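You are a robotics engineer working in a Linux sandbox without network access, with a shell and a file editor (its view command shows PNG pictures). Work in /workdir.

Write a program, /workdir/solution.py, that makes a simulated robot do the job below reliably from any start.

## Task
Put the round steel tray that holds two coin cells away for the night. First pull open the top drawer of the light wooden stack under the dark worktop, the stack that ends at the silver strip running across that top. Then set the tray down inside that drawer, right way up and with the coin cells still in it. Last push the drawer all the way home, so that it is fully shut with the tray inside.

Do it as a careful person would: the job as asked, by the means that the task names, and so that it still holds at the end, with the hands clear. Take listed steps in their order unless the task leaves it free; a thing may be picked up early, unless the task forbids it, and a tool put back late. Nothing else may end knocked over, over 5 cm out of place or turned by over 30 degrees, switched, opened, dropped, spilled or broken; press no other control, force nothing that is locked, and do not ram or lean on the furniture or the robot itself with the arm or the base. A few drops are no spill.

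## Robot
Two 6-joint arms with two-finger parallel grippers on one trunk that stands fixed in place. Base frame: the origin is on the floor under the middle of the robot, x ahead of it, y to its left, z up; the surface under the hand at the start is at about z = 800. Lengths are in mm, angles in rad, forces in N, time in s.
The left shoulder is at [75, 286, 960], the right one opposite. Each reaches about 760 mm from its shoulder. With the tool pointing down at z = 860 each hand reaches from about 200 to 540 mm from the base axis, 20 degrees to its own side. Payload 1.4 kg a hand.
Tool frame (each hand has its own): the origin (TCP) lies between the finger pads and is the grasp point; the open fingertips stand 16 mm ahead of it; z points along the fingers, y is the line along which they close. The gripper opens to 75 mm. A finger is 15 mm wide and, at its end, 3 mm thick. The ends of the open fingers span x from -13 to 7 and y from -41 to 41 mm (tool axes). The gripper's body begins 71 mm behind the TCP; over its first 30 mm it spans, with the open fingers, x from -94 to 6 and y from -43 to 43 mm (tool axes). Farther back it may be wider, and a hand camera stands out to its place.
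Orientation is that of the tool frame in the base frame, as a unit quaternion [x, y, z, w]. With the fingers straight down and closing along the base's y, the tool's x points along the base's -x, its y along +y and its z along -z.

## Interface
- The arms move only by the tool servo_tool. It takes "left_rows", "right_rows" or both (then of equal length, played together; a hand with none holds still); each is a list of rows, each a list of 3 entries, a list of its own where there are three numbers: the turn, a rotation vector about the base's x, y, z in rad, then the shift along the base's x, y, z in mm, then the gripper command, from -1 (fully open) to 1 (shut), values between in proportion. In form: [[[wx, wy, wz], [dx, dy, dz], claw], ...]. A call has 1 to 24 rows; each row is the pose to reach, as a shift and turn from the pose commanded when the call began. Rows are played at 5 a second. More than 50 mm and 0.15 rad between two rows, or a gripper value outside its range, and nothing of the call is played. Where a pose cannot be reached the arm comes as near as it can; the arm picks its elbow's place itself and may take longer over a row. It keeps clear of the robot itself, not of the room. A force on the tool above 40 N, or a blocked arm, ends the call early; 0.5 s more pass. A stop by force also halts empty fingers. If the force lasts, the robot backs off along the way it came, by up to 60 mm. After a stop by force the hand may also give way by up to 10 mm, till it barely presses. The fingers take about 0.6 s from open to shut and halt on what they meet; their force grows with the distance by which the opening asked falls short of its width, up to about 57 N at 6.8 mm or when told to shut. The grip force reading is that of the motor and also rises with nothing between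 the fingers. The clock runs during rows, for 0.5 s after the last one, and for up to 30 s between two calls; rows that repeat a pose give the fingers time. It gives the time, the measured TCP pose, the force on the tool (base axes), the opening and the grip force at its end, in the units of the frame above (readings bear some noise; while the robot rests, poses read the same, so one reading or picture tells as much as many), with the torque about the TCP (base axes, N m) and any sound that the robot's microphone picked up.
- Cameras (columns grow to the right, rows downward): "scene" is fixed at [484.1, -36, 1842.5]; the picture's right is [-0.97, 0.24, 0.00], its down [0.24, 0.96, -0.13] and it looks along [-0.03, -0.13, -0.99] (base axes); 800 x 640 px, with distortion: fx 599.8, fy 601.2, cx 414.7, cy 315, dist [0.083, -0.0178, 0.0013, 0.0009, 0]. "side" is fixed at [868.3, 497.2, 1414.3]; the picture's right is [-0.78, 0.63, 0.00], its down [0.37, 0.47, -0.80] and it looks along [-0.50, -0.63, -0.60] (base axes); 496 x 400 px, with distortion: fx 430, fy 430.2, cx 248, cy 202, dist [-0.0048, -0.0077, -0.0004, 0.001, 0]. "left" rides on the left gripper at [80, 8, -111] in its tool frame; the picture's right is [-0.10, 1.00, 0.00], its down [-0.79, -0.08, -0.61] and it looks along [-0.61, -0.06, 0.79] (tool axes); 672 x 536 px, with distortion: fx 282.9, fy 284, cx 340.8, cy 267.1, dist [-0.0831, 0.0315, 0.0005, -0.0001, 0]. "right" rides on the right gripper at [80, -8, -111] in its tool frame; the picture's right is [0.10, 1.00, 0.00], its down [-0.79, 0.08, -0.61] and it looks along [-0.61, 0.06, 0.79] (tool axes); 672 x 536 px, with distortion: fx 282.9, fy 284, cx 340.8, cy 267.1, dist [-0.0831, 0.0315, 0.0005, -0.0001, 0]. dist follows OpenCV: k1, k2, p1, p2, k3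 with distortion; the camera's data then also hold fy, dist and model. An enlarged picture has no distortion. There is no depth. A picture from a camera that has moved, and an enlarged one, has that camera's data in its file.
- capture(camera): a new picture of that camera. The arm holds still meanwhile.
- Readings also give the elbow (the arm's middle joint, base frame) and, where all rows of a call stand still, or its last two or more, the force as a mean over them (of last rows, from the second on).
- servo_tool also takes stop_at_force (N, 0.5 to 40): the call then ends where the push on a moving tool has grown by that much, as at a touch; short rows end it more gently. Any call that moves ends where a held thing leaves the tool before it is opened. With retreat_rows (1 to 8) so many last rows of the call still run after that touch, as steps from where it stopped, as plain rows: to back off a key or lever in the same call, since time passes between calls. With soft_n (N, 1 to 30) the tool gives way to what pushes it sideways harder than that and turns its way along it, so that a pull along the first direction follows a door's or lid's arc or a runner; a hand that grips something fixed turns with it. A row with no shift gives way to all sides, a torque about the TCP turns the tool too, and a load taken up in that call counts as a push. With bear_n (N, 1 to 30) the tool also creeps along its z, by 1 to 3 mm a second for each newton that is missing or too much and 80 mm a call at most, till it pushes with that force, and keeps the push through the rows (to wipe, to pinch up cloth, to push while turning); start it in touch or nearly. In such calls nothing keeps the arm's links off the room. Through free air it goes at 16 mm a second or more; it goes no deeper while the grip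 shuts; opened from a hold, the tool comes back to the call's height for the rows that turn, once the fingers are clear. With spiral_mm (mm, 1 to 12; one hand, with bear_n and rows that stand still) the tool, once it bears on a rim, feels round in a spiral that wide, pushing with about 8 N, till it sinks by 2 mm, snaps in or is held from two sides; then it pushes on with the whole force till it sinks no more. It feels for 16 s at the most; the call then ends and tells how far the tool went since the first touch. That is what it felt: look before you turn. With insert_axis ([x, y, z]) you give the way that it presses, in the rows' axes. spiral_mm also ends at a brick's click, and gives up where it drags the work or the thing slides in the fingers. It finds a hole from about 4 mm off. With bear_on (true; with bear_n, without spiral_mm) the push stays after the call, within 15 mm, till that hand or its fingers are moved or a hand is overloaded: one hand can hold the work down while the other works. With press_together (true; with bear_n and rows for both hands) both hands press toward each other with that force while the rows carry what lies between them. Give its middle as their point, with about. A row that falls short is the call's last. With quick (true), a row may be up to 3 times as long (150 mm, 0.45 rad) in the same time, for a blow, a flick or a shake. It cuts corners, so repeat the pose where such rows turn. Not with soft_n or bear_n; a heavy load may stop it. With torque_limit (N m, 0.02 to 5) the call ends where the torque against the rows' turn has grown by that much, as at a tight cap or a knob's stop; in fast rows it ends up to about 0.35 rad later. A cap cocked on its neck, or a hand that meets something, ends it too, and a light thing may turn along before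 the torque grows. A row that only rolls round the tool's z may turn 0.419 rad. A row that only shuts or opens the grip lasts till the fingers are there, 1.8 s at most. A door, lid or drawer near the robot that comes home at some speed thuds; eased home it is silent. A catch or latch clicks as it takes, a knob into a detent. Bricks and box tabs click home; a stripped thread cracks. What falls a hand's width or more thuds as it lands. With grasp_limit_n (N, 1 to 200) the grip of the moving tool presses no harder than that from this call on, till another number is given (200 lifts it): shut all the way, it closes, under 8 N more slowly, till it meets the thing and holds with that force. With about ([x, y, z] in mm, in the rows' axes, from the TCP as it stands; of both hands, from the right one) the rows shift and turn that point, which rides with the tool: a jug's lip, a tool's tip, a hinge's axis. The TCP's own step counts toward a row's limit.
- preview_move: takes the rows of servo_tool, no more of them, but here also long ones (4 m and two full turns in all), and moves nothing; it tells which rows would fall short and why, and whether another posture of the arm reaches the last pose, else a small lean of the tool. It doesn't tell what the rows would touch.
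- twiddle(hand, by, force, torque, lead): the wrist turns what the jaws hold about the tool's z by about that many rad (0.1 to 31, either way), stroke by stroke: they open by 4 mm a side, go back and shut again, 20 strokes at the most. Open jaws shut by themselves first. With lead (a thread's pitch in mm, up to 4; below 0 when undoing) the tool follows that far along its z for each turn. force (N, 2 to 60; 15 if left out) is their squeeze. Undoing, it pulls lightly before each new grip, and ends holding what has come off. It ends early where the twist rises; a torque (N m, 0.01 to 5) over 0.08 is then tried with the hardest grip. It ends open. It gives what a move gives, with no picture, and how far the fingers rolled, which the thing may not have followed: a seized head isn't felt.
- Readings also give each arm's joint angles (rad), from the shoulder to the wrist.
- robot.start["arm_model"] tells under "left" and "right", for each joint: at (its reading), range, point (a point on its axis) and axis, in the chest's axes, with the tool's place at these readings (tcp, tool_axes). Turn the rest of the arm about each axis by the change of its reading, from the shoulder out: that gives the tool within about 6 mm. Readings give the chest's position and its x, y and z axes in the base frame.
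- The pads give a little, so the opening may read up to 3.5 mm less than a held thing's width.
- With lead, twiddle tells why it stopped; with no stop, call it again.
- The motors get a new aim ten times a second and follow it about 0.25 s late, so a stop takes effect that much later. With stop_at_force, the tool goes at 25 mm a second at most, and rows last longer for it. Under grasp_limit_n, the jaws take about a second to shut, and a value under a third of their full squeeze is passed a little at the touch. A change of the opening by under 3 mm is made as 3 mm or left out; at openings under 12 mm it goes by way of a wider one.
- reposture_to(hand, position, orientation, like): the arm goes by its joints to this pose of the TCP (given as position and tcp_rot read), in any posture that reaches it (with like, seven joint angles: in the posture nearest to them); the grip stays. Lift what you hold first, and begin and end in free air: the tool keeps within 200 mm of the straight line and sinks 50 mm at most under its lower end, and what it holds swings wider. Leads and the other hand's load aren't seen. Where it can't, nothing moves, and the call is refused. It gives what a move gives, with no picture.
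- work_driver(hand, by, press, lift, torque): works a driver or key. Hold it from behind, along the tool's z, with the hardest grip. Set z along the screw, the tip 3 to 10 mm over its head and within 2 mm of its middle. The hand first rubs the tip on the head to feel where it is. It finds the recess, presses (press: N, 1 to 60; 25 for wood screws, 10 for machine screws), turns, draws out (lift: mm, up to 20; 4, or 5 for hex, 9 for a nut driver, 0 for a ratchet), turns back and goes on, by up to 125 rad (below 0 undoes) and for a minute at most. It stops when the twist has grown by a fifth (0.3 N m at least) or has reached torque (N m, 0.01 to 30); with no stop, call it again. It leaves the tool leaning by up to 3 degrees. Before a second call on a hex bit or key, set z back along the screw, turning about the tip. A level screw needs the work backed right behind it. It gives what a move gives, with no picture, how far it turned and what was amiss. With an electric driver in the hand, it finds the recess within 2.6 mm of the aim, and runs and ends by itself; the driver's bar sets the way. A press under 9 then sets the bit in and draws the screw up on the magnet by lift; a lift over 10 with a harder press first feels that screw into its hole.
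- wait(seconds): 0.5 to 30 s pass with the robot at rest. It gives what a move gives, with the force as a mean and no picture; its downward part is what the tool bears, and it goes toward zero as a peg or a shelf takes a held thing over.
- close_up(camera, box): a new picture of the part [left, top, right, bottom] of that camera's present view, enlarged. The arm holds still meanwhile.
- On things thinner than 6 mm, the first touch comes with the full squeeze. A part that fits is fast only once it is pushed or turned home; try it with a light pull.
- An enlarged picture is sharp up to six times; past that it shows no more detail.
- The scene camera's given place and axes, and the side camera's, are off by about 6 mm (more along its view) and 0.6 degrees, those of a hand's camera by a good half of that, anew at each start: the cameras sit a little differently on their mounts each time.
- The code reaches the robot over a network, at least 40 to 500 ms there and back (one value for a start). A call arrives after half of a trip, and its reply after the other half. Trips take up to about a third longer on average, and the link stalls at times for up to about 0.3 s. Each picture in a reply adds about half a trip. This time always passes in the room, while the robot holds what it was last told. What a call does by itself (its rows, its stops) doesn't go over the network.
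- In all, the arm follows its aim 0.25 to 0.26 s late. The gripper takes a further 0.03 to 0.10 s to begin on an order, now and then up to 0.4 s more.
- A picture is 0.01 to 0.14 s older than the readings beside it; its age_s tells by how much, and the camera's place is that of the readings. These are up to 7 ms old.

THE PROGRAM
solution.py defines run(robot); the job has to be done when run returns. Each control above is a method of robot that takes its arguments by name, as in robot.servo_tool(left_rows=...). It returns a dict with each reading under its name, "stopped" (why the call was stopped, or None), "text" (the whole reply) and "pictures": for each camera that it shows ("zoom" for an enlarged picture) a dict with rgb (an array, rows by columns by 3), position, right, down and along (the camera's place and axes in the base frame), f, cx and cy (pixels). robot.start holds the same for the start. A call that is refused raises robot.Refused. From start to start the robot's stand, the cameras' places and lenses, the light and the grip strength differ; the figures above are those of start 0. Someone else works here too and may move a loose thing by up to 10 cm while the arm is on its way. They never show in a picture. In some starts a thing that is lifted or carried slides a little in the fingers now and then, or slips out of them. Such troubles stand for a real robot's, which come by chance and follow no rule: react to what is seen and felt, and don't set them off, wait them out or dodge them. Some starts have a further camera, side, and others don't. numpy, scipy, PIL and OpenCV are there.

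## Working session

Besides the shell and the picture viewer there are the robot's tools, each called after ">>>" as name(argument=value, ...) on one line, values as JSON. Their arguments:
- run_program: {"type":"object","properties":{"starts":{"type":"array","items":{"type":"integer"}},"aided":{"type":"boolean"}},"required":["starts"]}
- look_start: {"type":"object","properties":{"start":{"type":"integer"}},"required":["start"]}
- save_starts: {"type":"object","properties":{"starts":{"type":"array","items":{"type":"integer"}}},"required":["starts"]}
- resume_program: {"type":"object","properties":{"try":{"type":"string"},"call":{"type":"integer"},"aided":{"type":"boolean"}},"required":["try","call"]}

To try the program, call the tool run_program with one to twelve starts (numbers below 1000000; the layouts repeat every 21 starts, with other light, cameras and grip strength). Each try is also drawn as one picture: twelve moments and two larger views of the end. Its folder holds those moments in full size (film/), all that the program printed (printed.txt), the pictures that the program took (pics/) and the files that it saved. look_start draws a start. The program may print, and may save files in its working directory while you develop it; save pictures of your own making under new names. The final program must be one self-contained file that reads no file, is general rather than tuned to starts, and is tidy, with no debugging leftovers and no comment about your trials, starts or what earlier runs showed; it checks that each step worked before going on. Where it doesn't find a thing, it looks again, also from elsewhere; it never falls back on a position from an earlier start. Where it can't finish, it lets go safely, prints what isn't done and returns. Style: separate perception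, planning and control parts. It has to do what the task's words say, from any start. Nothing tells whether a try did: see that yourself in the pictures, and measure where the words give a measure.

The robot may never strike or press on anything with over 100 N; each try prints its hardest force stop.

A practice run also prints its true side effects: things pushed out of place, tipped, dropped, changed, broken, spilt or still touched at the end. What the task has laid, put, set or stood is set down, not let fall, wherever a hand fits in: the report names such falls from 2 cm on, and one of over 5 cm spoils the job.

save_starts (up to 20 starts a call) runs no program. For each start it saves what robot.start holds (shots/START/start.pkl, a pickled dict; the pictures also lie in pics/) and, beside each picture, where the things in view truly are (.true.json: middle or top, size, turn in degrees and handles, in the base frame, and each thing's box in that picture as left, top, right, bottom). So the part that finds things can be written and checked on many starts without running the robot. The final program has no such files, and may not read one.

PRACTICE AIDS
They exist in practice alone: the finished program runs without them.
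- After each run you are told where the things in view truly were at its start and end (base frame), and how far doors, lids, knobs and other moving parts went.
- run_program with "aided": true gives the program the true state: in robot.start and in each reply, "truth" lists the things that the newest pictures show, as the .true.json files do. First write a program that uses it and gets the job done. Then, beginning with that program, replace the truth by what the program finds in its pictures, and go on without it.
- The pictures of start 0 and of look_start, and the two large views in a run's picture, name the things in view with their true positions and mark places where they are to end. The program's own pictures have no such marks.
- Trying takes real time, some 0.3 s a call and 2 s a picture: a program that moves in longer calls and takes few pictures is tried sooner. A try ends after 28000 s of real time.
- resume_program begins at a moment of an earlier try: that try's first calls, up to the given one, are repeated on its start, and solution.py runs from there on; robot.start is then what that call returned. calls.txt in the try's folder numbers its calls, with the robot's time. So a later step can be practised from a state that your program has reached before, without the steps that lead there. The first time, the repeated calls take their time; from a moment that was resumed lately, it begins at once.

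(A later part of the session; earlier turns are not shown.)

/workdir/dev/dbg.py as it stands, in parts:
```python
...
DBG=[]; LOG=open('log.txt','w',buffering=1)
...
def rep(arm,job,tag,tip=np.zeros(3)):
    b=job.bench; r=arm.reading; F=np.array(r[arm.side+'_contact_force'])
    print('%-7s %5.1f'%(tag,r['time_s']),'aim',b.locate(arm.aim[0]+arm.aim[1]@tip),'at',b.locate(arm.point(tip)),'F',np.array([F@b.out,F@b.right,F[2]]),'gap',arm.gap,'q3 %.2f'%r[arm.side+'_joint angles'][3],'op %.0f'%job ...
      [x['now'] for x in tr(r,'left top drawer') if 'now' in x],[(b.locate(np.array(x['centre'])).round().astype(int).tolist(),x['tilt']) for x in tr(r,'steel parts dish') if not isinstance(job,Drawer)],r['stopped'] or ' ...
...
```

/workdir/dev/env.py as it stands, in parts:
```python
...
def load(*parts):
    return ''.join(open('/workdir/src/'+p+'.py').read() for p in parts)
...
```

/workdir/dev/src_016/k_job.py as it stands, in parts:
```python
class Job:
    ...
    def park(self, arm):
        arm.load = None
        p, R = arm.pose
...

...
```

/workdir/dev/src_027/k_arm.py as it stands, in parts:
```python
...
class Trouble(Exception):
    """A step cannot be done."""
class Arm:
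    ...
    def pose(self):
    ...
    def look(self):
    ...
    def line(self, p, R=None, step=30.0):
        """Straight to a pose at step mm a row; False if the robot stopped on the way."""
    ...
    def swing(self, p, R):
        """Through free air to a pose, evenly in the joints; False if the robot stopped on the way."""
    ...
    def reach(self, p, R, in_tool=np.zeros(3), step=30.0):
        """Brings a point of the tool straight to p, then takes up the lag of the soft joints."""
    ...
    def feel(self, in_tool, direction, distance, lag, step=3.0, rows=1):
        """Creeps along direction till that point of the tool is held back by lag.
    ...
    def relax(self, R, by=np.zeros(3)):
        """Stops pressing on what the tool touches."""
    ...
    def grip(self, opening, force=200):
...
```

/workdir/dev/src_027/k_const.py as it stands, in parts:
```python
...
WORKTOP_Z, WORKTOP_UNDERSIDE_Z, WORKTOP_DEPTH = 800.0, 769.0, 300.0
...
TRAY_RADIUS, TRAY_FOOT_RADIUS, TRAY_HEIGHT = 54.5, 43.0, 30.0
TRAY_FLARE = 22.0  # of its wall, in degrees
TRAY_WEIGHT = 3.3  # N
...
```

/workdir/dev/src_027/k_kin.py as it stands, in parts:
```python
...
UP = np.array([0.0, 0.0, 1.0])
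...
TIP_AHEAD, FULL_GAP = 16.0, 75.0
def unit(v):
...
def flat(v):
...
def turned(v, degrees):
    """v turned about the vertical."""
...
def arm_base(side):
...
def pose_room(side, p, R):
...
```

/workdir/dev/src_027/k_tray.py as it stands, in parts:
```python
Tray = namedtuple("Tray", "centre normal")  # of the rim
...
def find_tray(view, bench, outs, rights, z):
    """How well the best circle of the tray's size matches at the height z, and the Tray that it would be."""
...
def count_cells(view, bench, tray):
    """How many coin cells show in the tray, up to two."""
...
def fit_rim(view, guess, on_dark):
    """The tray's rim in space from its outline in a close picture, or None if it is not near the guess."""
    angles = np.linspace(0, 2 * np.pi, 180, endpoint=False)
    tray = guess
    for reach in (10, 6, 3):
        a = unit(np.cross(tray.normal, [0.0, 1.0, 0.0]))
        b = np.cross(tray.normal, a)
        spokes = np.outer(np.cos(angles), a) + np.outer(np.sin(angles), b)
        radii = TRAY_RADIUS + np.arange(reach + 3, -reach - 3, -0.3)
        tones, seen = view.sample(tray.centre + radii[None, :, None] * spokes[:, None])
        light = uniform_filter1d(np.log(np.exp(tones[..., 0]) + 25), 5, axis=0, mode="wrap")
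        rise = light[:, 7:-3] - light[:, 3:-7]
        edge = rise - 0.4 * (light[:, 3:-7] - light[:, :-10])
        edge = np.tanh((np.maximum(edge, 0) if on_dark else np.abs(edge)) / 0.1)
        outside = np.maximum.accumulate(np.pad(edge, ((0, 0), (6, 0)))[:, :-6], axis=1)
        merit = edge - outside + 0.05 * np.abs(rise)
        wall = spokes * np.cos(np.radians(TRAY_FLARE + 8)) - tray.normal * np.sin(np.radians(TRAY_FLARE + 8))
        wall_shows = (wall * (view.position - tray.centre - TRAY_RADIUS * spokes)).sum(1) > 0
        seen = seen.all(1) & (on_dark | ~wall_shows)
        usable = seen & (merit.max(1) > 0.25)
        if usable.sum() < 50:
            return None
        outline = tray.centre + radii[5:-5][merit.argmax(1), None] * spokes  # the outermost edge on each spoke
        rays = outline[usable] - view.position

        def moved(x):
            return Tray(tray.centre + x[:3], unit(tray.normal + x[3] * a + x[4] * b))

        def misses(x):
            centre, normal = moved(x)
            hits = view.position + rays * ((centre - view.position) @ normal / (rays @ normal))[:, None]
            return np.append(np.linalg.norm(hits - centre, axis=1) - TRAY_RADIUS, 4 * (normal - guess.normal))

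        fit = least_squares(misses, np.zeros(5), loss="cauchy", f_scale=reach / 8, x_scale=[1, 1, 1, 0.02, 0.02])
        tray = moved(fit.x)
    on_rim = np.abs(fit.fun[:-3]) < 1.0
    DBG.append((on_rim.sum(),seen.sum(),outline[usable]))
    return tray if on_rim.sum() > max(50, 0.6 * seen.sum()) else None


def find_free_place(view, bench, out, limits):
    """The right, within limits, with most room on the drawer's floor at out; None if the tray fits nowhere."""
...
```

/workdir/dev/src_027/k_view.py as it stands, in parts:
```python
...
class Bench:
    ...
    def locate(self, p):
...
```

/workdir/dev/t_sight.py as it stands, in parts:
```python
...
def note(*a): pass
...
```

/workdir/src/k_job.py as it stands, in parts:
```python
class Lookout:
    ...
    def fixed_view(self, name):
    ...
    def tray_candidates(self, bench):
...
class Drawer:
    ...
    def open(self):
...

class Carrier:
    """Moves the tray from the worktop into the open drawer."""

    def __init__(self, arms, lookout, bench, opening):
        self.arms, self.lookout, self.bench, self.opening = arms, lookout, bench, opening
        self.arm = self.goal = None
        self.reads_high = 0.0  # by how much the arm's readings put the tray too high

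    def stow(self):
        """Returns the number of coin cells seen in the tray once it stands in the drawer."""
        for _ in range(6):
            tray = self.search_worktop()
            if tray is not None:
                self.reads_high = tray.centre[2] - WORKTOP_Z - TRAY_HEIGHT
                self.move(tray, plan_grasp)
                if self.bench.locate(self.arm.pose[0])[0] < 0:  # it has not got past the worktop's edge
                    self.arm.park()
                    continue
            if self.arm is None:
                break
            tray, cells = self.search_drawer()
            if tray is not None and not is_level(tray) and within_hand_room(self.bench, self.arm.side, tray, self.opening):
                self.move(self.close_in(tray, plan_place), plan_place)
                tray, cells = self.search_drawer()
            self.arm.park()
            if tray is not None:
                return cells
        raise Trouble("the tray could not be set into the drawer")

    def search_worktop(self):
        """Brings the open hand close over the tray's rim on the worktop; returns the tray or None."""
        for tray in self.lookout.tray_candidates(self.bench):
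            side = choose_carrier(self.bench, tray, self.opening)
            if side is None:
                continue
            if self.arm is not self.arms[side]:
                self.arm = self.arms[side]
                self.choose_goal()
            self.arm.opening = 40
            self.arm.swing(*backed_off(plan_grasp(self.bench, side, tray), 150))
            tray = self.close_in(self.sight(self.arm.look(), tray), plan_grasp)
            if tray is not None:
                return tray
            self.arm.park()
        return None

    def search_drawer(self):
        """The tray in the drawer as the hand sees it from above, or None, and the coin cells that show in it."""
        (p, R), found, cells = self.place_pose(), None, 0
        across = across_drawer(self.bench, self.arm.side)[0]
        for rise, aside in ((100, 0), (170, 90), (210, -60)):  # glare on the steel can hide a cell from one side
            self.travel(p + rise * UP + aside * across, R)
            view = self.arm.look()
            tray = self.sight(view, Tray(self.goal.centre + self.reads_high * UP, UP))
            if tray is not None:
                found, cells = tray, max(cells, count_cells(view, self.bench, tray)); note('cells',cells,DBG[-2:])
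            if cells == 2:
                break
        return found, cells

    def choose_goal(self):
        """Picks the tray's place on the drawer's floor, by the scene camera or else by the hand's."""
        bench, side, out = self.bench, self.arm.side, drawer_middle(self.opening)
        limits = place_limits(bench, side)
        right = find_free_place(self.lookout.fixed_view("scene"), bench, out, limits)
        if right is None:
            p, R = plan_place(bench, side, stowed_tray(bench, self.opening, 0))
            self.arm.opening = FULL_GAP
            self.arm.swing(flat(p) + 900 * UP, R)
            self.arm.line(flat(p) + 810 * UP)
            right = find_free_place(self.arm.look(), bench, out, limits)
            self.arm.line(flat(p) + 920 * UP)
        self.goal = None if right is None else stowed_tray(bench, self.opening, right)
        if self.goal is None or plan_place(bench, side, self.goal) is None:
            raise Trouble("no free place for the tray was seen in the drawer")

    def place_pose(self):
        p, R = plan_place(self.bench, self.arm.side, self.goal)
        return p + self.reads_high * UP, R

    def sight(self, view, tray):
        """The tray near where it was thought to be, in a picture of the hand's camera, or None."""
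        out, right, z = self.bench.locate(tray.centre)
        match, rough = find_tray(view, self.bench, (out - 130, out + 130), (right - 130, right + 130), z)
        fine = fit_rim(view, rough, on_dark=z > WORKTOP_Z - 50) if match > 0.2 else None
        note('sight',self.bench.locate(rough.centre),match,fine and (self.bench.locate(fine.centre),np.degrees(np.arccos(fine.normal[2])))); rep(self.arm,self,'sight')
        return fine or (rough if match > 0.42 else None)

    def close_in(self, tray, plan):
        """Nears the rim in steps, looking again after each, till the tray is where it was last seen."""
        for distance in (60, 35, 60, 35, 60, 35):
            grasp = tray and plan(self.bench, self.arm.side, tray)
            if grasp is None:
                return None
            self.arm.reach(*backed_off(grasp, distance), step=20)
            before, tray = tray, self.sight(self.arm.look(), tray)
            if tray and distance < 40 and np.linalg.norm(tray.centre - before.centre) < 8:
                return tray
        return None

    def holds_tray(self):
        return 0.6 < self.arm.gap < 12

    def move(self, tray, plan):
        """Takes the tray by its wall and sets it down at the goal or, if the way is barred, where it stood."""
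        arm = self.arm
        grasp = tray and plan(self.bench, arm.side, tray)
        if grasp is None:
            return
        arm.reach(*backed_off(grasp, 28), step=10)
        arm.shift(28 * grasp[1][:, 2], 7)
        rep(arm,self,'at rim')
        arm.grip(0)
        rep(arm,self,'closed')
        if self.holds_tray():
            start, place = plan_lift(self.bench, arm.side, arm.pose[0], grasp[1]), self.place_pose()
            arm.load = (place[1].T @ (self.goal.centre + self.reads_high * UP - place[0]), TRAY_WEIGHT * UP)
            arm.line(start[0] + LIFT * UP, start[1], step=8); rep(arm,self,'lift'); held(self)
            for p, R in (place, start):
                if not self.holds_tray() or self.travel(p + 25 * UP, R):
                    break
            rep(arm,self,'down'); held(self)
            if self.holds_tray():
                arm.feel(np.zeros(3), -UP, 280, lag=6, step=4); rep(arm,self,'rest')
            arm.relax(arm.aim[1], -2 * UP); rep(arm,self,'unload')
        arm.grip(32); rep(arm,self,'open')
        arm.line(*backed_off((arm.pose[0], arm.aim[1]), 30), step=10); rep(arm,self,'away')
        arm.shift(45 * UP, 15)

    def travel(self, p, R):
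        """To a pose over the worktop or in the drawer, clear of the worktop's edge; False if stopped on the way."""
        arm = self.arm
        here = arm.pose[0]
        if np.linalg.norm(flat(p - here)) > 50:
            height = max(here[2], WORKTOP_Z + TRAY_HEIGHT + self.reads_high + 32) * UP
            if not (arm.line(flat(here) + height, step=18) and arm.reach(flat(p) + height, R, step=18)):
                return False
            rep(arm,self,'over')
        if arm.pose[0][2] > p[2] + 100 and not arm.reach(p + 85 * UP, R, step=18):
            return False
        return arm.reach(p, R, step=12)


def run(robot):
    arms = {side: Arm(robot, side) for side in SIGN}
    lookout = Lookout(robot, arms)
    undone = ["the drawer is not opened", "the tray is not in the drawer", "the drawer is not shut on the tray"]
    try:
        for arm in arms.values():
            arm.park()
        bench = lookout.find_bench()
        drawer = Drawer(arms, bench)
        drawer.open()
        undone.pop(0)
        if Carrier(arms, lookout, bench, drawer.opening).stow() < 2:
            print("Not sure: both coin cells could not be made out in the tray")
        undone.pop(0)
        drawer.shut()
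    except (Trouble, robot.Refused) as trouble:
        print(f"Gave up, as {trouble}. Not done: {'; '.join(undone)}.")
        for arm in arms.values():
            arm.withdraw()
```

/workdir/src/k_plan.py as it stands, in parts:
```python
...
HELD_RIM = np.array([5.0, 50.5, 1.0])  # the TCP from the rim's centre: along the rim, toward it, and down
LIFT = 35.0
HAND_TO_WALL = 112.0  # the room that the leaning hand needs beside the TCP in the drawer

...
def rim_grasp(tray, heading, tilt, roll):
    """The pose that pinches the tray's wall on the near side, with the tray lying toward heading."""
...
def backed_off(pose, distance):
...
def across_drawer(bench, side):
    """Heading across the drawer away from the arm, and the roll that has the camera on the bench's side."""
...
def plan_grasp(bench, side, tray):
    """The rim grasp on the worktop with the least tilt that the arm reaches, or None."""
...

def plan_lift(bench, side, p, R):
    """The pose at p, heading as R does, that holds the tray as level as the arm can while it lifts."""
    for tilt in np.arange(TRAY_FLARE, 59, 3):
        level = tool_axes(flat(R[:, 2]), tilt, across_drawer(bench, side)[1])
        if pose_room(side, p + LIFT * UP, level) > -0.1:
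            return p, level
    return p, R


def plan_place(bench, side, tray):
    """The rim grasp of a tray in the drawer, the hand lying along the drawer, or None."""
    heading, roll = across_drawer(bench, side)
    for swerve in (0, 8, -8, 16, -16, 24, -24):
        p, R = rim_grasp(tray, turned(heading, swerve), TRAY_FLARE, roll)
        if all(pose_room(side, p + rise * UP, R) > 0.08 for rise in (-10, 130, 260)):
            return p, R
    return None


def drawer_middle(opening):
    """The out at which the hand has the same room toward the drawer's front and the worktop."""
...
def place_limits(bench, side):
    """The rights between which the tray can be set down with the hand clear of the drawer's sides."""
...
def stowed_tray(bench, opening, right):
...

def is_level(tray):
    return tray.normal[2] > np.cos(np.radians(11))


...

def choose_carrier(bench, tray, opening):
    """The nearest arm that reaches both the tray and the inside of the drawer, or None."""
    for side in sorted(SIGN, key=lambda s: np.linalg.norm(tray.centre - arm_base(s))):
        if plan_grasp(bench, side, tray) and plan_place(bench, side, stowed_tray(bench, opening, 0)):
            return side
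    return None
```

```bash
cd /workdir; python3 - <<'E'
import pickle,numpy as np
np.set_printoptions(precision=0,suppress=True,linewidth=220)
R=pickle.load(open('/tmp/sight.pkl','rb'))
for f,ind,pres,true,sc,res in R:
    c=res['fitC']; best=max(c,key=lambda x:x[0]/max(x[1],83)); Q=best[0]/max(best[1],83)
    if (ind and pres) or (pres and (Q<0.7 or best[3]>8)):
        print(f[5:].replace('/pics',''),int(ind),true[:2],' | '.join('%.2f %3d/%3d z%.0f t%2.0f'%(s,x[0],x[1],x[2][2],x[3]) for s,x in zip(sc,c)))
E
```

```text
025_start0/135_right.png 1 [145.  11.] 0.55 115/152 z630 t 4 | 0.44 115/152 z630 t 4 | 0.44 112/152 z630 t 4 | 0.29  72/152 z662 t 7
025_start1/139_left.png 1 [145.  28.] 0.65 134/158 z622 t 3 | 0.57 132/158 z622 t 3 | 0.53 132/158 z622 t 3 | 0.39  77/148 z663 t17
025_start12/131_left.png 1 [136.  28.] 0.53 131/163 z635 t 4 | 0.50 132/164 z635 t 4 | 0.58 131/163 z635 t 4 | 0.45 132/163 z635 t 4
025_start15/131_right.png 1 [164.  15.] 0.28 106/156 z610 t 3 | 0.43 108/156 z610 t 3 | 0.20   0/  1 z640 t 0 | 0.16   0/  1 z655 t 0
025_start17/138_right.png 1 [138.  27.] 0.56 141/165 z628 t 4 | 0.53 140/164 z628 t 4 | 0.40  73/163 z664 t11 | 0.33  57/162 z660 t 6
025_start21/125_right.png 1 [150.  11.] 0.54 122/155 z635 t 4 | 0.41 120/155 z635 t 4 | 0.48 121/155 z635 t 4 | 0.34  65/155 z661 t 6
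025_start7/137_left.png 1 [154.  29.] 0.51  64/153 z643 t 8 | 0.65 132/156 z614 t 2 | 0.42  94/156 z638 t24 | 0.35  77/150 z658 t13
026_start10/130_left.png 1 [154.  38.] 0.60  97/158 z615 t 7 | 0.56  99/158 z615 t 6 | 0.54 100/155 z648 t24 | 0.43 100/155 z648 t24
026_start14/132_left.png 1 [137.  18.] 0.55 121/155 z638 t 7 | 0.54  62/148 z654 t16 | 0.65 118/154 z638 t 7 | 0.59 118/154 z638 t 7
026_start16/149_left.png 1 [137.  23.] 0.58 130/163 z634 t 7 | 0.56  74/155 z647 t20 | 0.64 119/157 z635 t 6 | 0.53 120/157 z635 t 6
026_start18/141_right.png 1 [144.  15.] 0.58 123/156 z628 t 3 | 0.51 122/156 z628 t 3 | 0.43 125/156 z628 t 3 | 0.36  62/156 z663 t10
026_start19/184_right.png 1 [145.  20.] 0.56 133/160 z625 t 1 | 0.58 135/160 z625 t 1 | 0.37  89/161 z643 t 7 | 0.35  74/160 z666 t13
026_start20/181_right.png 1 [149.  13.] 0.57 109/162 z629 t 1 | 0.58 108/162 z629 t 1 | 0.40 109/162 z629 t 1 | 0.35  56/160 z676 t18
027_start22/141_left.png 1 [146.  27.] 0.61 121/151 z618 t 4 | 0.57 121/151 z618 t 4 | 0.51  95/151 z643 t26 | 0.38  94/151 z643 t27
027_start23/132_right.png 1 [157.  15.] 0.39  68/151 z655 t15 | 0.54 108/151 z612 t 4 | 0.27  61/152 z656 t15 | 0.20   0/  1 z655 t 0
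027_start24/134_right.png 1 [153.  16.] 0.39 122/152 z612 t 2 | 0.54 122/152 z612 t 2 | 0.29  76/152 z661 t17 | 0.17   0/  1 z655 t 0
027_start25/135_left.png 1 [144.  26.] 0.61 133/166 z630 t 3 | 0.54 135/166 z630 t 3 | 0.54 135/166 z630 t 3 | 0.42  72/167 z659 t18
027_start26/133_right.png 1 [156.  14.] 0.55 110/147 z620 t 3 | 0.60 111/147 z620 t 3 | 0.34  61/149 z665 t11 | 0.27  50/140 z672 t16
027_start27/192_right.png 1 [154.  10.] 0.58 119/156 z624 t 2 | 0.57 117/156 z625 t 2 | 0.38 120/156 z625 t 2 | 0.26  69/154 z674 t17
027_start29/132_right.png 1 [156.  14.] 0.37 128/147 z613 t 4 | 0.53 127/147 z613 t 4 | 0.29  67/149 z653 t15 | 0.23  67/128 z677 t27
027_start30/138_right.png 1 [153.  18.] 0.50 137/149 z616 t 2 | 0.63 139/149 z616 t 2 | 0.29  48/150 z677 t18 | 0.27  62/136 z673 t15
027_start31/132_left.png 1 [159.  32.] 0.64 115/152 z618 t 4 | 0.59 111/152 z619 t 4 | 0.54 111/152 z618 t 4 | 0.40  97/152 z644 t26
028_start21/128_right.png 1 [144.   8.] 0.57 120/160 z634 t 4 | 0.40 120/160 z634 t 5 | 0.48 119/160 z634 t 5 | 0.31  86/159 z638 t 9
028_start27/166_right.png 0 [-25.  -1.] 0.51 115/180 z836 t 4 | 0.47 114/180 z836 t 4 | 0.50 114/180 z836 t 4 | 0.30   0/  1 z865 t 0
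028_start27/168_right.png 0 [-25.  -1.] 0.44  96/149 z851 t 3 | 0.34  94/150 z850 t 3 | 0.39  93/149 z851 t 3 | 0.30  84/106 z885 t12
028_start27/202_right.png 1 [155.   9.] 0.58 120/158 z626 t 1 | 0.60 119/158 z626 t 0 | 0.38 120/158 z626 t 0 | 0.27  61/157 z674 t17
028_start28/140_left.png 1 [151.  34.] 0.65  68/168 z622 t28 | 0.60  98/161 z622 t 4 | 0.50  92/165 z645 t25 | 0.40  95/165 z645 t25
028_start28/142_left.png 1 [151.  34.] 0.63 117/180 z624 t16 | 0.61  96/180 z612 t 7 | 0.60  94/180 z656 t26 | 0.48 109/180 z657 t25
028_start28/146_left.png 1 [151.  34.] 0.65  85/180 z640 t19 | 0.62  99/180 z614 t10 | 0.68 116/180 z673 t28 | 0.59 115/180 z673 t28
028_start32/133_right.png 1 [159.  14.] 0.36  87/151 z618 t 2 | 0.50  88/152 z618 t 2 | 0.31  66/152 z649 t13 | 0.22  43/118 z693 t33
028_start33/146_left.png 1 [139.  21.] 0.63 143/166 z626 t 3 | 0.55 143/166 z626 t 4 | 0.47 143/166 z626 t 4 | 0.39  76/157 z661 t19
028_start34/138_right.png 1 [138.  20.] 0.56 129/157 z629 t 2 | 0.51 131/157 z629 t 2 | 0.43  62/157 z668 t12 | 0.38  52/157 z673 t14
028_start35/142_left.png 1 [139.  26.] 0.53 109/168 z629 t14 | 0.56  73/175 z630 t 9 | 0.58 107/168 z630 t14 | 0.56 107/168 z630 t14
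028_start35/147_left.png 1 [139.  26.] 0.56 129/180 z641 t 7 | 0.57  96/180 z630 t10 | 0.61 125/180 z642 t 7 | 0.57 124/180 z641 t 7
028_start35/151_left.png 1 [139.  26.] 0.56 142/180 z645 t 8 | 0.56  84/180 z644 t13 | 0.59 106/180 z639 t13 | 0.59 145/180 z645 t 8
028_start36/134_right.png 1 [163.  13.] 0.25  57/148 z644 t 2 | 0.43 118/146 z606 t 4 | 0.24  74/128 z664 t26 | 0.21  72/128 z665 t26
028_start37/136_left.png 1 [136.  29.] 0.58 119/151 z631 t 6 | 0.57  49/152 z643 t16 | 0.58 118/151 z631 t 6 | 0.46  79/146 z645 t 5
028_start38/164_right.png 1 [139.  24.] 0.64 129/162 z635 t 3 | 0.51 130/163 z635 t 4 | 0.59 130/163 z635 t 4 | 0.32 131/163 z635 t 3
028_start39/140_right.png 1 [143.  17.] 0.59 117/155 z624 t 3 | 0.59 116/155 z624 t 3 | 0.40  55/154 z677 t16 | 0.35  57/153 z672 t16
029_start21/132_right.png 0 [-146.  -37.] 0.01   0/  1 z835 t 0 | 0.01   0/  1 z820 t 0 | 0.00   0/  1 z850 t 0 | 0.00   0/  1 z865 t 0
029_start21/135_right.png 0 [-146.  -37.] 0.01   0/  1 z835 t 0 | 0.01   0/  1 z820 t 0 | 0.01   0/  1 z850 t 0 | 0.01   0/  1 z865 t 0
029_start21/138_right.png 0 [-146.  -37.] 0.01   0/  1 z835 t 0 | 0.01   0/  1 z820 t 0 | 0.01   0/  1 z850 t 0 | 0.00   0/  1 z865 t 0
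029_start21/177_right.png 1 [152.  12.] 0.51 121/152 z635 t 4 | 0.39 121/152 z635 t 4 | 0.49 120/152 z635 t 4 | 0.35  62/152 z656 t 7
029_start21/183_right.png 1 [152.  12.] 0.63 131/171 z632 t 3 | 0.55 131/171 z632 t 3 | 0.59 129/171 z632 t 3 | 0.54 128/171 z632 t 3
029_start21/188_right.png 1 [152.  12.] 0.57  78/180 z639 t 6 | 0.48  84/180 z639 t 7 | 0.59 106/180 z638 t 3 | 0.48  75/180 z683 t 9
029_start28/139_left.png 1 [153.  35.] 0.62  99/162 z613 t12 | 0.57 100/162 z613 t13 | 0.42  89/158 z640 t23 | 0.33  86/158 z640 t22
029_start28/143_left.png 1 [153.  35.] 0.65 120/180 z667 t21 | 0.62 115/180 z613 t 6 | 0.64 123/180 z666 t21 | 0.61 114/180 z666 t20
029_start28/150_left.png 1 [153.  35.] 0.58  93/180 z615 t25 | 0.52 100/180 z612 t10 | 0.58  93/180 z662 t30 | 0.48  99/180 z660 t30
029_start32/136_right.png 1 [158.  16.] 0.36  95/150 z617 t 2 | 0.49  95/150 z618 t 2 | 0.31  42/151 z655 t 7 | 0.23  48/123 z682 t32
029_start32/142_right.png 1 [158.  16.] 0.58 127/180 z623 t 4 | 0.60 129/180 z623 t 4 | 0.49 111/180 z661 t22 | 0.44  98/180 z674 t20
029_start32/149_right.png 1 [158.  16.] 0.43  64/180 z595 t13 | 0.50  74/180 z596 t 8 | 0.37  80/180 z631 t 6 | 0.28  82/180 z676 t16
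029_start35/143_left.png 1 [141.  -1.] 0.52 112/149 z638 t 7 | 0.46  52/148 z647 t18 | 0.57 115/149 z638 t 7 | 0.55 115/148 z638 t 7
029_start35/147_left.png 1 [141.  -1.] 0.37 115/180 z680 t10 | 0.35  46/177 z616 t22 | 0.47 119/180 z680 t10 | 0.51 119/180 z680 t10
029_start35/156_left.png 1 [141.  -1.] 0.56 148/180 z643 t 9 | 0.57  98/180 z636 t12 | 0.61 148/180 z644 t 9 | 0.59 134/180 z644 t 8
```

```bash
cd /workdir; python3 - <<'E'
import pickle,numpy as np
np.set_printoptions(precision=2,suppress=True,linewidth=220)
R=pickle.load(open('/tmp/sight.pkl','rb'))
print([np.round(sc,2).tolist() for f,ind,pres,true,sc,res in R if not pres])
E
python3 - <<'E'
p='/workdir/src/k_tray.py'; s=open(p).read()
s=s.replace('''    """The tray's rim in space from its outline in a close picture, or None if it is not near the guess."""''',
'''    """The tray's rim in space from its outline in a close picture, and the number of points found on it.
    That number is 0 if there is no level rim near the guess."""''')
s=s.replace('''        wall = spokes * np.cos(np.radians(TRAY_FLARE + 8)) - tray.normal * np.sin(np.radians(TRAY_FLARE + 8))
        wall_shows = (wall * (view.position - tray.centre - TRAY_RADIUS * spokes)).sum(1) > 0
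        seen = seen.all(1) & (on_dark | ~wall_shows)
''','''        wall = spokes * np.cos(np.radians(TRAY_FLARE + 13)) - tray.normal * np.sin(np.radians(TRAY_FLARE + 13))
        wall_shows = (wall * (view.position - tray.centre - TRAY_RADIUS * spokes)).sum(1) > 0
        seen = seen.all(1) & ~wall_shows
''')
s=s.replace('''        if usable.sum() < 50:
            return None
''','''        if usable.sum() < 50:
            return 0, guess
''')
s=s.replace('''    on_rim = np.abs(fit.fun[:-3]) < 1.0
    DBG.append((on_rim.sum(),seen.sum(),outline[usable]))
    return tray if on_rim.sum() > max(50, 0.6 * seen.sum()) else None
''','''    on_rim = (np.abs(fit.fun[:-3]) < 1.0).sum()
    plausible = on_rim > max(50, 0.53 * seen.sum()) and tray.normal[2] > np.cos(np.radians(11))
    return (on_rim if plausible else 0), tray


def sight_tray(view, bench, expected):
    """The tray near where it is expected, in a close picture, or None. Several heights are tried,
    since the hand's camera lies off its readings."""
    out, right, z = bench.locate(expected.centre)
    area, on_worktop = ((out - 130, out + 130), (right - 130, right + 130)), z > WORKTOP_UNDERSIDE_Z
    circles = [find_tray(view, bench, *area, z + rise) for rise in (0, -15, 15, 30)]
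    fits = [fit_rim(view, circle, on_worktop) for match, circle in circles if match > 0.2]
    points, tray = max(fits, key=lambda fit: fit[0], default=(0, None))
    note('sight',[round(float(c[0]),2) for c in circles],[int(f[0]) for f in fits],tray and bench.locate(tray.centre),tray and round(np.degrees(np.arccos(tray.normal[2]))))
    if points:
        return tray
    match, circle = circles[0]
    return circle if match > 0.48 else None
''')
open(p,'w').write(s)

p='/workdir/src/k_plan.py'; s=open(p).read()
a=s.index('def plan_lift'); b=s.index('def plan_place')
s=s[:a]+'''def tilt_of(pose):
    return np.degrees(np.arccos(-pose[1][2, 2]))


def plan_draw(bench, side, tray):
    """The shift that brings a far tray to where the arm can grasp it without tilting it, or None if it is there."""
    if tilt_of(plan_grasp(bench, side, tray)) < TRAY_FLARE + 7:
        return None
    toward_arm = unit(flat(arm_base(side) - tray.centre))
    for distance in range(10, 200, 10):
        grasp = plan_grasp(bench, side, Tray(tray.centre + distance * toward_arm, UP))
        if tilt_of(grasp) < TRAY_FLARE + 1:
            break
    shift = (distance + 20) * toward_arm
    beyond_edge = bench.locate(tray.centre + shift)[0] + TRAY_RADIUS + 15
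    return shift - max(beyond_edge, 0) * bench.out


'''+s[b:]
a=s.index('def is_level'); b=s.index('def choose_carrier')
s=s[:a]+s[b:]
open(p,'w').write(s)

p='/workdir/src/k_job.py'; s=open(p).read()
a=s.index('class Carrier'); b=s.index('def run(robot)')
s=s[:a]+'''class Carrier:
    """Moves the tray from the worktop into the open drawer."""

    def __init__(self, arms, lookout, bench, opening):
        self.arms, self.lookout, self.bench, self.opening = arms, lookout, bench, opening
        self.arm = self.goal = None
        self.reads_high = 0.0  # by how much the arm's readings put the tray too high

    def stow(self):
        """Returns the number of coin cells seen in the tray once it stands in the drawer."""
        carried = False
        for _ in range(7):
            tray = self.search_worktop()
            if tray is not None:
                self.straddle(tray)
                shift = plan_draw(self.bench, self.arm.side, tray)
                if shift is None:
                    carried = self.carry(tray) or carried
                else:
                    self.draw_nearer(shift)
                self.let_go()
            elif not carried:
                raise Trouble("the tray was not found on the worktop")
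            still_on_worktop = tray is not None and self.bench.locate(self.arm.pose[0])[0] < 0
            cells = None if still_on_worktop else self.search_drawer()
            self.arm.park()
            if cells is not None:
                return cells
            carried = carried and tray is not None
        raise Trouble("the tray could not be set into the drawer")

    def search_worktop(self):
        """Brings the open hand close over the tray's rim on the worktop; returns the tray or None."""
        for tray in self.lookout.tray_candidates(self.bench):
            side = choose_carrier(self.bench, tray, self.opening)
            if side is None:
                continue
            if self.arm is not self.arms[side]:
                self.arm = self.arms[side]
                self.choose_goal()
            self.arm.opening = 40
            self.arm.swing(*backed_off(plan_grasp(self.bench, side, tray), 150))
            tray = self.close_in(tray)
            if tray is not None:
                self.reads_high = tray.centre[2] - WORKTOP_Z - TRAY_HEIGHT
                return tray
            self.arm.park()
        return None

    def close_in(self, tray):
        """Nears the rim in steps, looking again after each, till the tray is where it was last seen."""
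        distance = np.inf
        for next_distance in (60, 35, 60, 35, 60, 35, None):
            before, tray = tray, sight_tray(self.arm.look(), self.bench, tray); rep(self.arm,self,'sight')
            grasp = tray and plan_grasp(self.bench, self.arm.side, tray)
            if grasp is None:
                break
            if distance < 40 and np.linalg.norm(tray.centre - before.centre) < 8:
                return tray
            if next_distance is not None:
                distance = next_distance
                self.arm.reach(*backed_off(grasp, distance), step=20)
        return None

    def search_drawer(self):
        """The number of coin cells that show in the tray in the drawer, or None if the tray is not there."""
        arm, (p, R), counts = self.arm, self.place_pose(), []
        if np.linalg.norm(flat(p - arm.pose[0])) > 50:
            arm.swing(flat(p) + 930 * UP, R)
        across = across_drawer(self.bench, arm.side)[0]
        for rise, aside in ((100, 0), (160, 80), (200, 40)):  # glare on the steel can hide a cell from one side
            arm.line(p + rise * UP + aside * across, R, step=15)
            view = arm.look()
            tray = sight_tray(view, self.bench, Tray(self.goal.centre + self.reads_high * UP, UP)); rep(arm,self,'sight')
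            if tray is not None:
                counts.append(count_cells(view, self.bench, tray)); note('cells',counts,DBG[-2:])
            if 2 in counts:
                break
        return max(counts, default=None)

    def choose_goal(self):
        """Picks the tray's place on the drawer's floor, by the scene camera or else by the hand's."""
        bench, side, out = self.bench, self.arm.side, drawer_middle(self.opening)
        limits = place_limits(bench, side)
        right = find_free_place(self.lookout.fixed_view("scene"), bench, out, limits)
        if right is None:
            p, R = plan_place(bench, side, stowed_tray(bench, self.opening, 0))
            self.arm.opening = FULL_GAP
            self.arm.swing(flat(p) + 900 * UP, R)
            self.arm.line(flat(p) + 810 * UP)
            right = find_free_place(self.arm.look(), bench, out, limits)
            self.arm.line(flat(p) + 920 * UP)
        self.goal = None if right is None else stowed_tray(bench, self.opening, right)
        if self.goal is None or plan_place(bench, side, self.goal) is None:
            raise Trouble("no free place for the tray was seen in the drawer")

    def place_pose(self):
        p, R = plan_place(self.bench, self.arm.side, self.goal)
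        return p + self.reads_high * UP, R

    def straddle(self, tray):
        """Lowers the open fingers over the tray's wall."""
        grasp = plan_grasp(self.bench, self.arm.side, tray)
        self.arm.reach(*backed_off(grasp, 28), step=10)
        self.arm.shift(28 * grasp[1][:, 2], 7)
        rep(self.arm,self,'at rim')

    def draw_nearer(self, shift):
        """Slides the tray over the worktop with its wall loose between the fingers."""
        self.arm.grip(18)
        self.arm.shift(-4 * UP); rep(self.arm,self,'loose')
        self.arm.shift(shift, 6); rep(self.arm,self,'drawn')

    def holds_tray(self):
        return 0.6 < self.arm.gap < 12

    def carry(self, tray):
        """Pinches the wall and sets the tray down at the goal or, if the way is barred, where it stood.
        False if the fingers shut on nothing."""
        arm = self.arm
        arm.grip(0)
        rep(arm,self,'closed')
        if not self.holds_tray():
            return False
        start, place = (arm.pose[0], arm.aim[1]), self.place_pose()
        arm.load = (start[1].T @ (tray.centre - start[0]), TRAY_WEIGHT * UP)
        arm.line(start[0] + 35 * UP, step=8); rep(arm,self,'lift')
        for p, R in (place, start):
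            if not self.holds_tray() or self.travel(p + 25 * UP, R):
                break
        rep(arm,self,'down')
        if self.holds_tray():
            arm.feel(np.zeros(3), -UP, 280, lag=6, step=4); rep(arm,self,'rest')
        arm.relax(arm.aim[1], -2 * UP); rep(arm,self,'unload')
        return True

    def let_go(self):
        arm = self.arm
        arm.grip(32); rep(arm,self,'open')
        arm.line(*backed_off((arm.pose[0], arm.aim[1]), 30), step=10); rep(arm,self,'away')
        arm.line(*backed_off((arm.aim[0] + 25 * UP, arm.aim[1]), 25), step=15)

    def travel(self, p, R):
        """To a pose over the worktop or in the drawer, clear of the worktop's edge; False if stopped on the way."""
        arm = self.arm
        here = arm.pose[0]
        if np.linalg.norm(flat(p - here)) > 50:
            height = max(here[2], WORKTOP_Z + TRAY_HEIGHT + self.reads_high + 32) * UP
            if not (arm.line(flat(here) + height, step=18) and arm.reach(flat(p) + height, R, step=18)):
                return False
            rep(arm,self,'over')
        if arm.pose[0][2] > p[2] + 100 and not arm.reach(p + 85 * UP, R, step=18):
            return False
        return arm.reach(p, R, step=12)


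'''+s[b:]
open(p,'w').write(s)
p='/workdir/src/k_plan.py'; s=open(p).read()
s=s.replace("LIFT = 35.0\n","")
open(p,'w').write(s)
E
```

```text
[[0.27000001072883606, 0.33000001311302185, 0.28999999165534973, 0.2199999988079071], [0.27000001072883606, 0.3199999928474426, 0.27000001072883606, 0.27000001072883606], [0.30000001192092896, 0.33000001311302185, 0.25999999046325684, 0.27000001072883606], [0.27000001072883606, 0.3400000035762787, 0.27000001072883606, 0.23000000417232513], [0.33000001311302185, 0.36000001430511475, 0.27000001072883606, 0.25999999046325684], [0.3100000023841858, 0.3700000047683716, 0.2800000011920929, 0.28999999165534973], [0.30000001192092896, 0.3499999940395355, 0.25, 0.2199999988079071], [0.38999998569488525, 0.36000001430511475, 0.33000001311302185, 0.25999999046325684], [0.36000001430511475, 0.3199999928474426, 0.3400000035762787, 0.28999999165534973], [0.30000001192092896, 0.3499999940395355, 0.23000000417232513, 0.20999999344348907], [0.4000000059604645, 0.4000000059604645, 0.33000001311302185, 0.25], [0.3700000047683716, 0.33000001311302185, 0.3499999940395355, 0.28999999165534973]]
```

```bash
cd /workdir; python3 - <<'E'
p='/workdir/src/k_job.py'; s=open(p).read()
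a=s.index('    def stow(self)'); b=s.index('    def search_worktop')
s=s[:a]+'''    def stow(self):
        """Returns the number of coin cells seen in the tray once it stands in the drawer."""
        for _ in range(7):
            tray = self.search_worktop()
            if self.arm is None:
                raise Trouble("the tray was not found within reach")
            if tray is not None:
                self.fetch(tray)
            left_behind = tray is not None and self.bench.locate(self.arm.pose[0])[0] < 0
            cells = None if left_behind else self.search_drawer()
            self.arm.park()
            if cells is not None:
                return cells
        raise Trouble("the tray could not be set into the drawer")

'''+s[b:]
a=s.index('    def close_in'); b=s.index('    def search_drawer')
s=s[:a]+'''    def close_in(self, tray):
        """Nears the rim in steps, looking again after each, till the tray is where it was last seen."""
        arm, tray = self.arm, self.sight(tray)
        for distance in (60, 35, 60, 35, 60, 35):
            if tray is None:
                break
            arm.reach(*backed_off(plan_grasp(self.bench, arm.side, tray), distance), step=20)
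            before, tray = tray, self.sight(tray)
            if tray is not None and distance < 40 and np.linalg.norm(tray.centre - before.centre) < 8:
                return tray
        return None

    def sight(self, expected):
        """The tray on the worktop as the hand sees it, or None if it is not there or out of reach."""
        tray = sight_tray(self.arm.look(), self.bench, expected); rep(self.arm,self,'sight')
        return tray if tray is not None and plan_grasp(self.bench, self.arm.side, tray) is not None else None

'''+s[b:]
a=s.index('    def straddle'); b=s.index('    def travel')
s=s[:a]+'''    def fetch(self, tray):
        """Lowers the fingers over the tray's wall, brings the tray on, and lets go of it."""
        arm = self.arm
        grasp, shift = plan_grasp(self.bench, arm.side, tray), plan_draw(self.bench, arm.side, tray)
        arm.reach(*backed_off(grasp, 28), step=10)
        arm.shift(28 * grasp[1][:, 2], 7)
        rep(arm,self,'at rim')
        if shift is None:
            self.carry(tray)
        else:
            self.draw_nearer(shift)
        arm.grip(32); rep(arm,self,'open')
        arm.line(*backed_off((arm.pose[0], arm.aim[1]), 30), step=10); rep(arm,self,'away')
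        arm.line(*backed_off((arm.aim[0] + 25 * UP, arm.aim[1]), 25), step=15)

    def draw_nearer(self, shift):
        """Slides the tray over the worktop with its wall loose between the fingers."""
        self.arm.grip(18)
        self.arm.shift(-4 * UP); rep(self.arm,self,'loose')
        self.arm.shift(shift, 6); rep(self.arm,self,'drawn')

    def holds_tray(self):
        return 0.6 < self.arm.gap < 12

    def carry(self, tray):
        """Pinches the wall and sets the tray down at the goal or, if the way is barred, where it stood."""
        arm = self.arm
        arm.grip(0)
        rep(arm,self,'closed')
        if not self.holds_tray():
            return
        start = arm.pose[0], arm.aim[1]
        arm.load = (start[1].T @ (tray.centre - start[0]), TRAY_WEIGHT * UP)
        arm.line(*backed_off(start, 38), step=8); rep(arm,self,'lift')
        for p, R in (self.place_pose(), start):
            if not self.holds_tray() or self.travel(p + 25 * UP, R):
                break
        rep(arm,self,'down')
        if self.holds_tray():
            arm.feel(np.zeros(3), -UP, 280, lag=6, step=4); rep(arm,self,'rest')
        arm.relax(arm.aim[1], -2 * UP); rep(arm,self,'unload')

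'''+s[b:]
open(p,'w').write(s)
p='/workdir/src/k_plan.py'; s=open(p).read()
a=s.index('def tilt_of'); b=s.index('def plan_place')
s=s[:a]+'''def grasp_tips_tray(bench, side, tray):
    """By how many degrees the grasp on the worktop would tip the tray."""
    grasp = plan_grasp(bench, side, tray)
    return 90.0 if grasp is None else np.degrees(np.arccos(-grasp[1][2, 2])) - TRAY_FLARE


def plan_draw(bench, side, tray):
    """The shift that brings a far tray to where the arm can take it up level, or None if it is there."""
    if grasp_tips_tray(bench, side, tray) < 7:
        return None
    toward_arm = unit(flat(arm_base(side) - tray.centre))
    distance = min(range(10, 200, 10),
                   key=lambda d: round(grasp_tips_tray(bench, side, Tray(tray.centre + d * toward_arm, UP))))
    shift = (distance + 20) * toward_arm
    overhang = bench.locate(tray.centre + shift)[0] + TRAY_RADIUS + 15
    return shift - max(overhang, 0) * bench.out


'''+s[b:]
open(p,'w').write(s)
E
cat > dev/extra.py <<'E'


# pretend the arm's level reach is shorter, so that the tray has to be drawn nearer
_pg=plan_grasp; _far=[]
def plan_grasp(bench, side, tray):
    d=np.linalg.norm(flat(tray.centre-arm_base(side)))
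    if not _far: _far.append(d)
    least=22+3*np.round(np.clip((d-_far[0]+110)/110*21,0,27)/3)
    roll = across_drawer(bench, side)[1]
    for tilt, swerve in product(np.arange(least, 59, 3), (0, 15, -15)):
        pose = rim_grasp(tray, turned(unit(flat(tray.centre - arm_base(side))), swerve), tilt, roll)
        if all(pose_room(side, *backed_off(pose, distance)) > 0.03 for distance in (0, 60)):
            return pose
    return None
E
sh dev/build.sh ../dev/extra.py
```

```text
(no output)
```

>>> run_program(starts=[21,28,35,32], aided=true)

```text
start 21: the program ran to its end; ended at 282 s after 203 calls; force stops 0; side effects: none; picture: runs/030_start21/film.png
truly, at the start (base frame, mm): left top drawer middle [687.0, -260.0, 635.0], slid to 0.0 (shut 0.0, open 360.0); steel parts dish middle [707.0, -212.0, 815.0], turned -135.0 degrees; cooling fan middle [370.0, -826.0, 814.0], turned to -0.0 degrees (shut 0.0, open 360.0)
truly, at the end (base frame, mm): left top drawer middle [445.0, -18.0, 635.0], slid to 341.9 (shut 0.0, open 360.0); steel parts dish middle [687.0, -221.0, 815.0], turned -142.0 degrees; left top drawer top [488.0, -61.0, 590.0], turned -135.0 degrees; cooling fan middle [370.0, -826.0, 814.0], turned to -0.0 degrees (shut 0.0, open 360.0)
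truly, parts that move: left top drawer slides from 0 (shut) to 360 (open) mm: 0 at the start, 0 to 341.9 on the way, 341.9 at the end; cooling fan turns from 0 (shut) to 360 (open) degrees: -0 at the start, -0 to -0 on the way, -0 at the end; far left top drawer slides from 0 (shut) to 360 (open) mm: 0 at the start, 0 to 0 on the way, 0 at the end; left second drawer slides from 0 (shut) to 360 (open) mm: 0 at the start, 0 to 0 on the way, 0 at the end; old laptop lid turns from 0 (shut) to 130 (open) degrees: -0 at the start, -0 to -0 on the way, -0 at the end
    ! left 83.8  | ["left hand out of reach, approached as far as the arm can: row 1 (row 1: the arm can't take that pose from this posture; short by 0.0 mm and 0.07 rad)"]
Gave up, as the tray could not be set into the drawer. Not done: the tray is not in the drawer; the drawer is not shut on the tray.

start 28: the program ran to its end; ended at 336 s after 219 calls; force stops 0; side effects: none; picture: runs/030_start28/film.png
truly, at the start (base frame, mm): left top drawer middle [720.0, 156.0, 635.0], slid to 0.0 (shut 0.0, open 360.0); steel parts dish middle [672.0, 177.0, 815.0], turned -45.0 degrees; 480 GB drive middle [498.0, 654.0, 805.0], turned -41.0 degrees; 8 GB memory module middle [417.0, 728.0, 803.0], turned -51.0 degrees; antistatic pad middle [523.0, 679.0, 801.0], turned -45.0 degrees; far left top drawer middle [390.0, 486.0, 635.0], slid to 0.0 (shut 0.0, open 360.0); used 120 GB drive middle [587.0, 580.0, 805.0], turned 41.0 degrees; laptop battery pack middle [557.0, 741.0, 811.0], turned -43.0 degrees
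truly, at the end (base frame, mm): left top drawer middle [484.0, -79.0, 635.0], slid to 333.1 (shut 0.0, open 360.0); steel parts dish middle [656.0, 187.0, 815.0], turned -34.0 degrees; left top drawer top [527.0, -36.0, 590.0], turned -45.0 degrees; 8 GB memory module middle [417.0, 728.0, 803.0], turned -51.0 degrees; 480 GB drive middle [498.0, 654.0, 805.0], turned -41.0 degrees; far left top drawer middle [390.0, 486.0, 635.0], slid to 0.0 (shut 0.0, open 360.0); antistatic pad middle [523.0, 679.0, 801.0], turned -45.0 degrees; used 120 GB drive middle [587.0, 580.0, 805.0], turned 41.0 degrees; laptop battery pack middle [557.0, 741.0, 811.0], turned -43.0 degrees
truly, parts that move: left top drawer slides from 0 (shut) to 360 (open) mm: 0 at the start, 0 to 333.1 on the way, 333.1 at the end; far left top drawer slides from 0 (shut) to 360 (open) mm: 0 at the start, 0 to 0 on the way, 0 at the end; left second drawer slides from 0 (shut) to 360 (open) mm: 0 at the start, 0 to 0 on the way, 0 at the end
Gave up, as the tray could not be set into the drawer. Not done: the tray is not in the drawer; the drawer is not shut on the tray.

start 35: the program ran to its end; ended at 361 s after 211 calls; force stops 0; side effects: none; picture: runs/030_start35/film.png
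truly, at the start (base frame, mm): left top drawer middle [720.0, 156.0, 635.0], slid to 0.0 (shut 0.0, open 360.0); steel parts dish middle [672.0, 177.0, 815.0], turned -45.0 degrees; 480 GB drive middle [498.0, 654.0, 805.0], turned -41.0 degrees; 8 GB memory module middle [417.0, 728.0, 803.0], turned -51.0 degrees; antistatic pad middle [523.0, 679.0, 801.0], turned -45.0 degrees; used 120 GB drive middle [587.0, 580.0, 805.0], turned 41.0 degrees; far left top drawer middle [390.0, 486.0, 635.0], slid to 0.0 (shut 0.0, open 360.0)
truly, at the end (base frame, mm): left top drawer middle [477.0, -86.0, 635.0], slid to 343.3 (shut 0.0, open 360.0); steel parts dish middle [663.0, 185.0, 815.0], turned -34.0 degrees; left top drawer top [520.0, -44.0, 590.0], turned -45.0 degrees; 8 GB memory module middle [417.0, 728.0, 803.0], turned -51.0 degrees; 480 GB drive middle [498.0, 654.0, 805.0], turned -41.0 degrees; far left top drawer middle [390.0, 486.0, 635.0], slid to 0.0 (shut 0.0, open 360.0); antistatic pad middle [523.0, 679.0, 801.0], turned -45.0 degrees; used 120 GB drive middle [587.0, 580.0, 805.0], turned 41.0 degrees
truly, parts that move: left top drawer slides from 0 (shut) to 360 (open) mm: 0 at the start, 0 to 343.3 on the way, 343.3 at the end; far left top drawer slides from 0 (shut) to 360 (open) mm: 0 at the start, 0 to 0 on the way, 0 at the end; left second drawer slides from 0 (shut) to 360 (open) mm: 0 at the start, 0 to 0 on the way, 0 at the end
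Gave up, as the tray could not be set into the drawer. Not done: the tray is not in the drawer; the drawer is not shut on the tray.

start 32: the program ran to its end; ended at 303 s after 202 calls; force stops 0; side effects: none; picture: runs/030_start32/film.png
truly, at the start (base frame, mm): left top drawer middle [651.0, -225.0, 635.0], slid to 0.0 (shut 0.0, open 360.0); steel parts dish middle [672.0, -177.0, 815.0], turned -135.0 degrees; cooling fan middle [335.0, -791.0, 814.0], turned to -0.0 degrees (shut 0.0, open 360.0); usb board middle [480.0, -727.0, 803.0], turned 84.0 degrees; clock battery middle [433.0, -806.0, 819.0], turned -130.0 degrees; clock battery lead middle [425.0, -835.0, 818.0]
truly, at the end (base frame, mm): left top drawer middle [408.0, 19.0, 635.0], slid to 344.4 (shut 0.0, open 360.0); steel parts dish middle [652.0, -188.0, 815.0], turned -143.0 degrees; left top drawer top [450.0, -24.0, 590.0], turned -135.0 degrees; cooling fan middle [335.0, -791.0, 814.0], turned to -0.0 degrees (shut 0.0, open 360.0); usb board middle [480.0, -727.0, 803.0], turned 84.0 degrees; clock battery middle [433.0, -806.0, 819.0], turned -130.0 degrees; opened laptop middle [288.0, -897.0, 814.0], turned -130.0 degrees
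truly, parts that move: left top drawer slides from 0 (shut) to 360 (open) mm: 0 at the start, 0 to 344.4 on the way, 344.4 at the end; cooling fan turns from 0 (shut) to 360 (open) degrees: -0 at the start, -0 to -0 on the way, -0 at the end; far left top drawer slides from 0 (shut) to 360 (open) mm: 0 at the start, 0 to 0 on the way, 0 at the end; left second drawer slides from 0 (shut) to 360 (open) mm: 0 at the start, 0 to 0 on the way, 0 at the end; old laptop lid turns from 0 (shut) to 130 (open) degrees: -0 at the start, -0 to -0 on the way, -0 at the end
Gave up, as the tray could not be set into the drawer. Not done: the tray is not in the drawer; the drawer is not shut on the tray.
```

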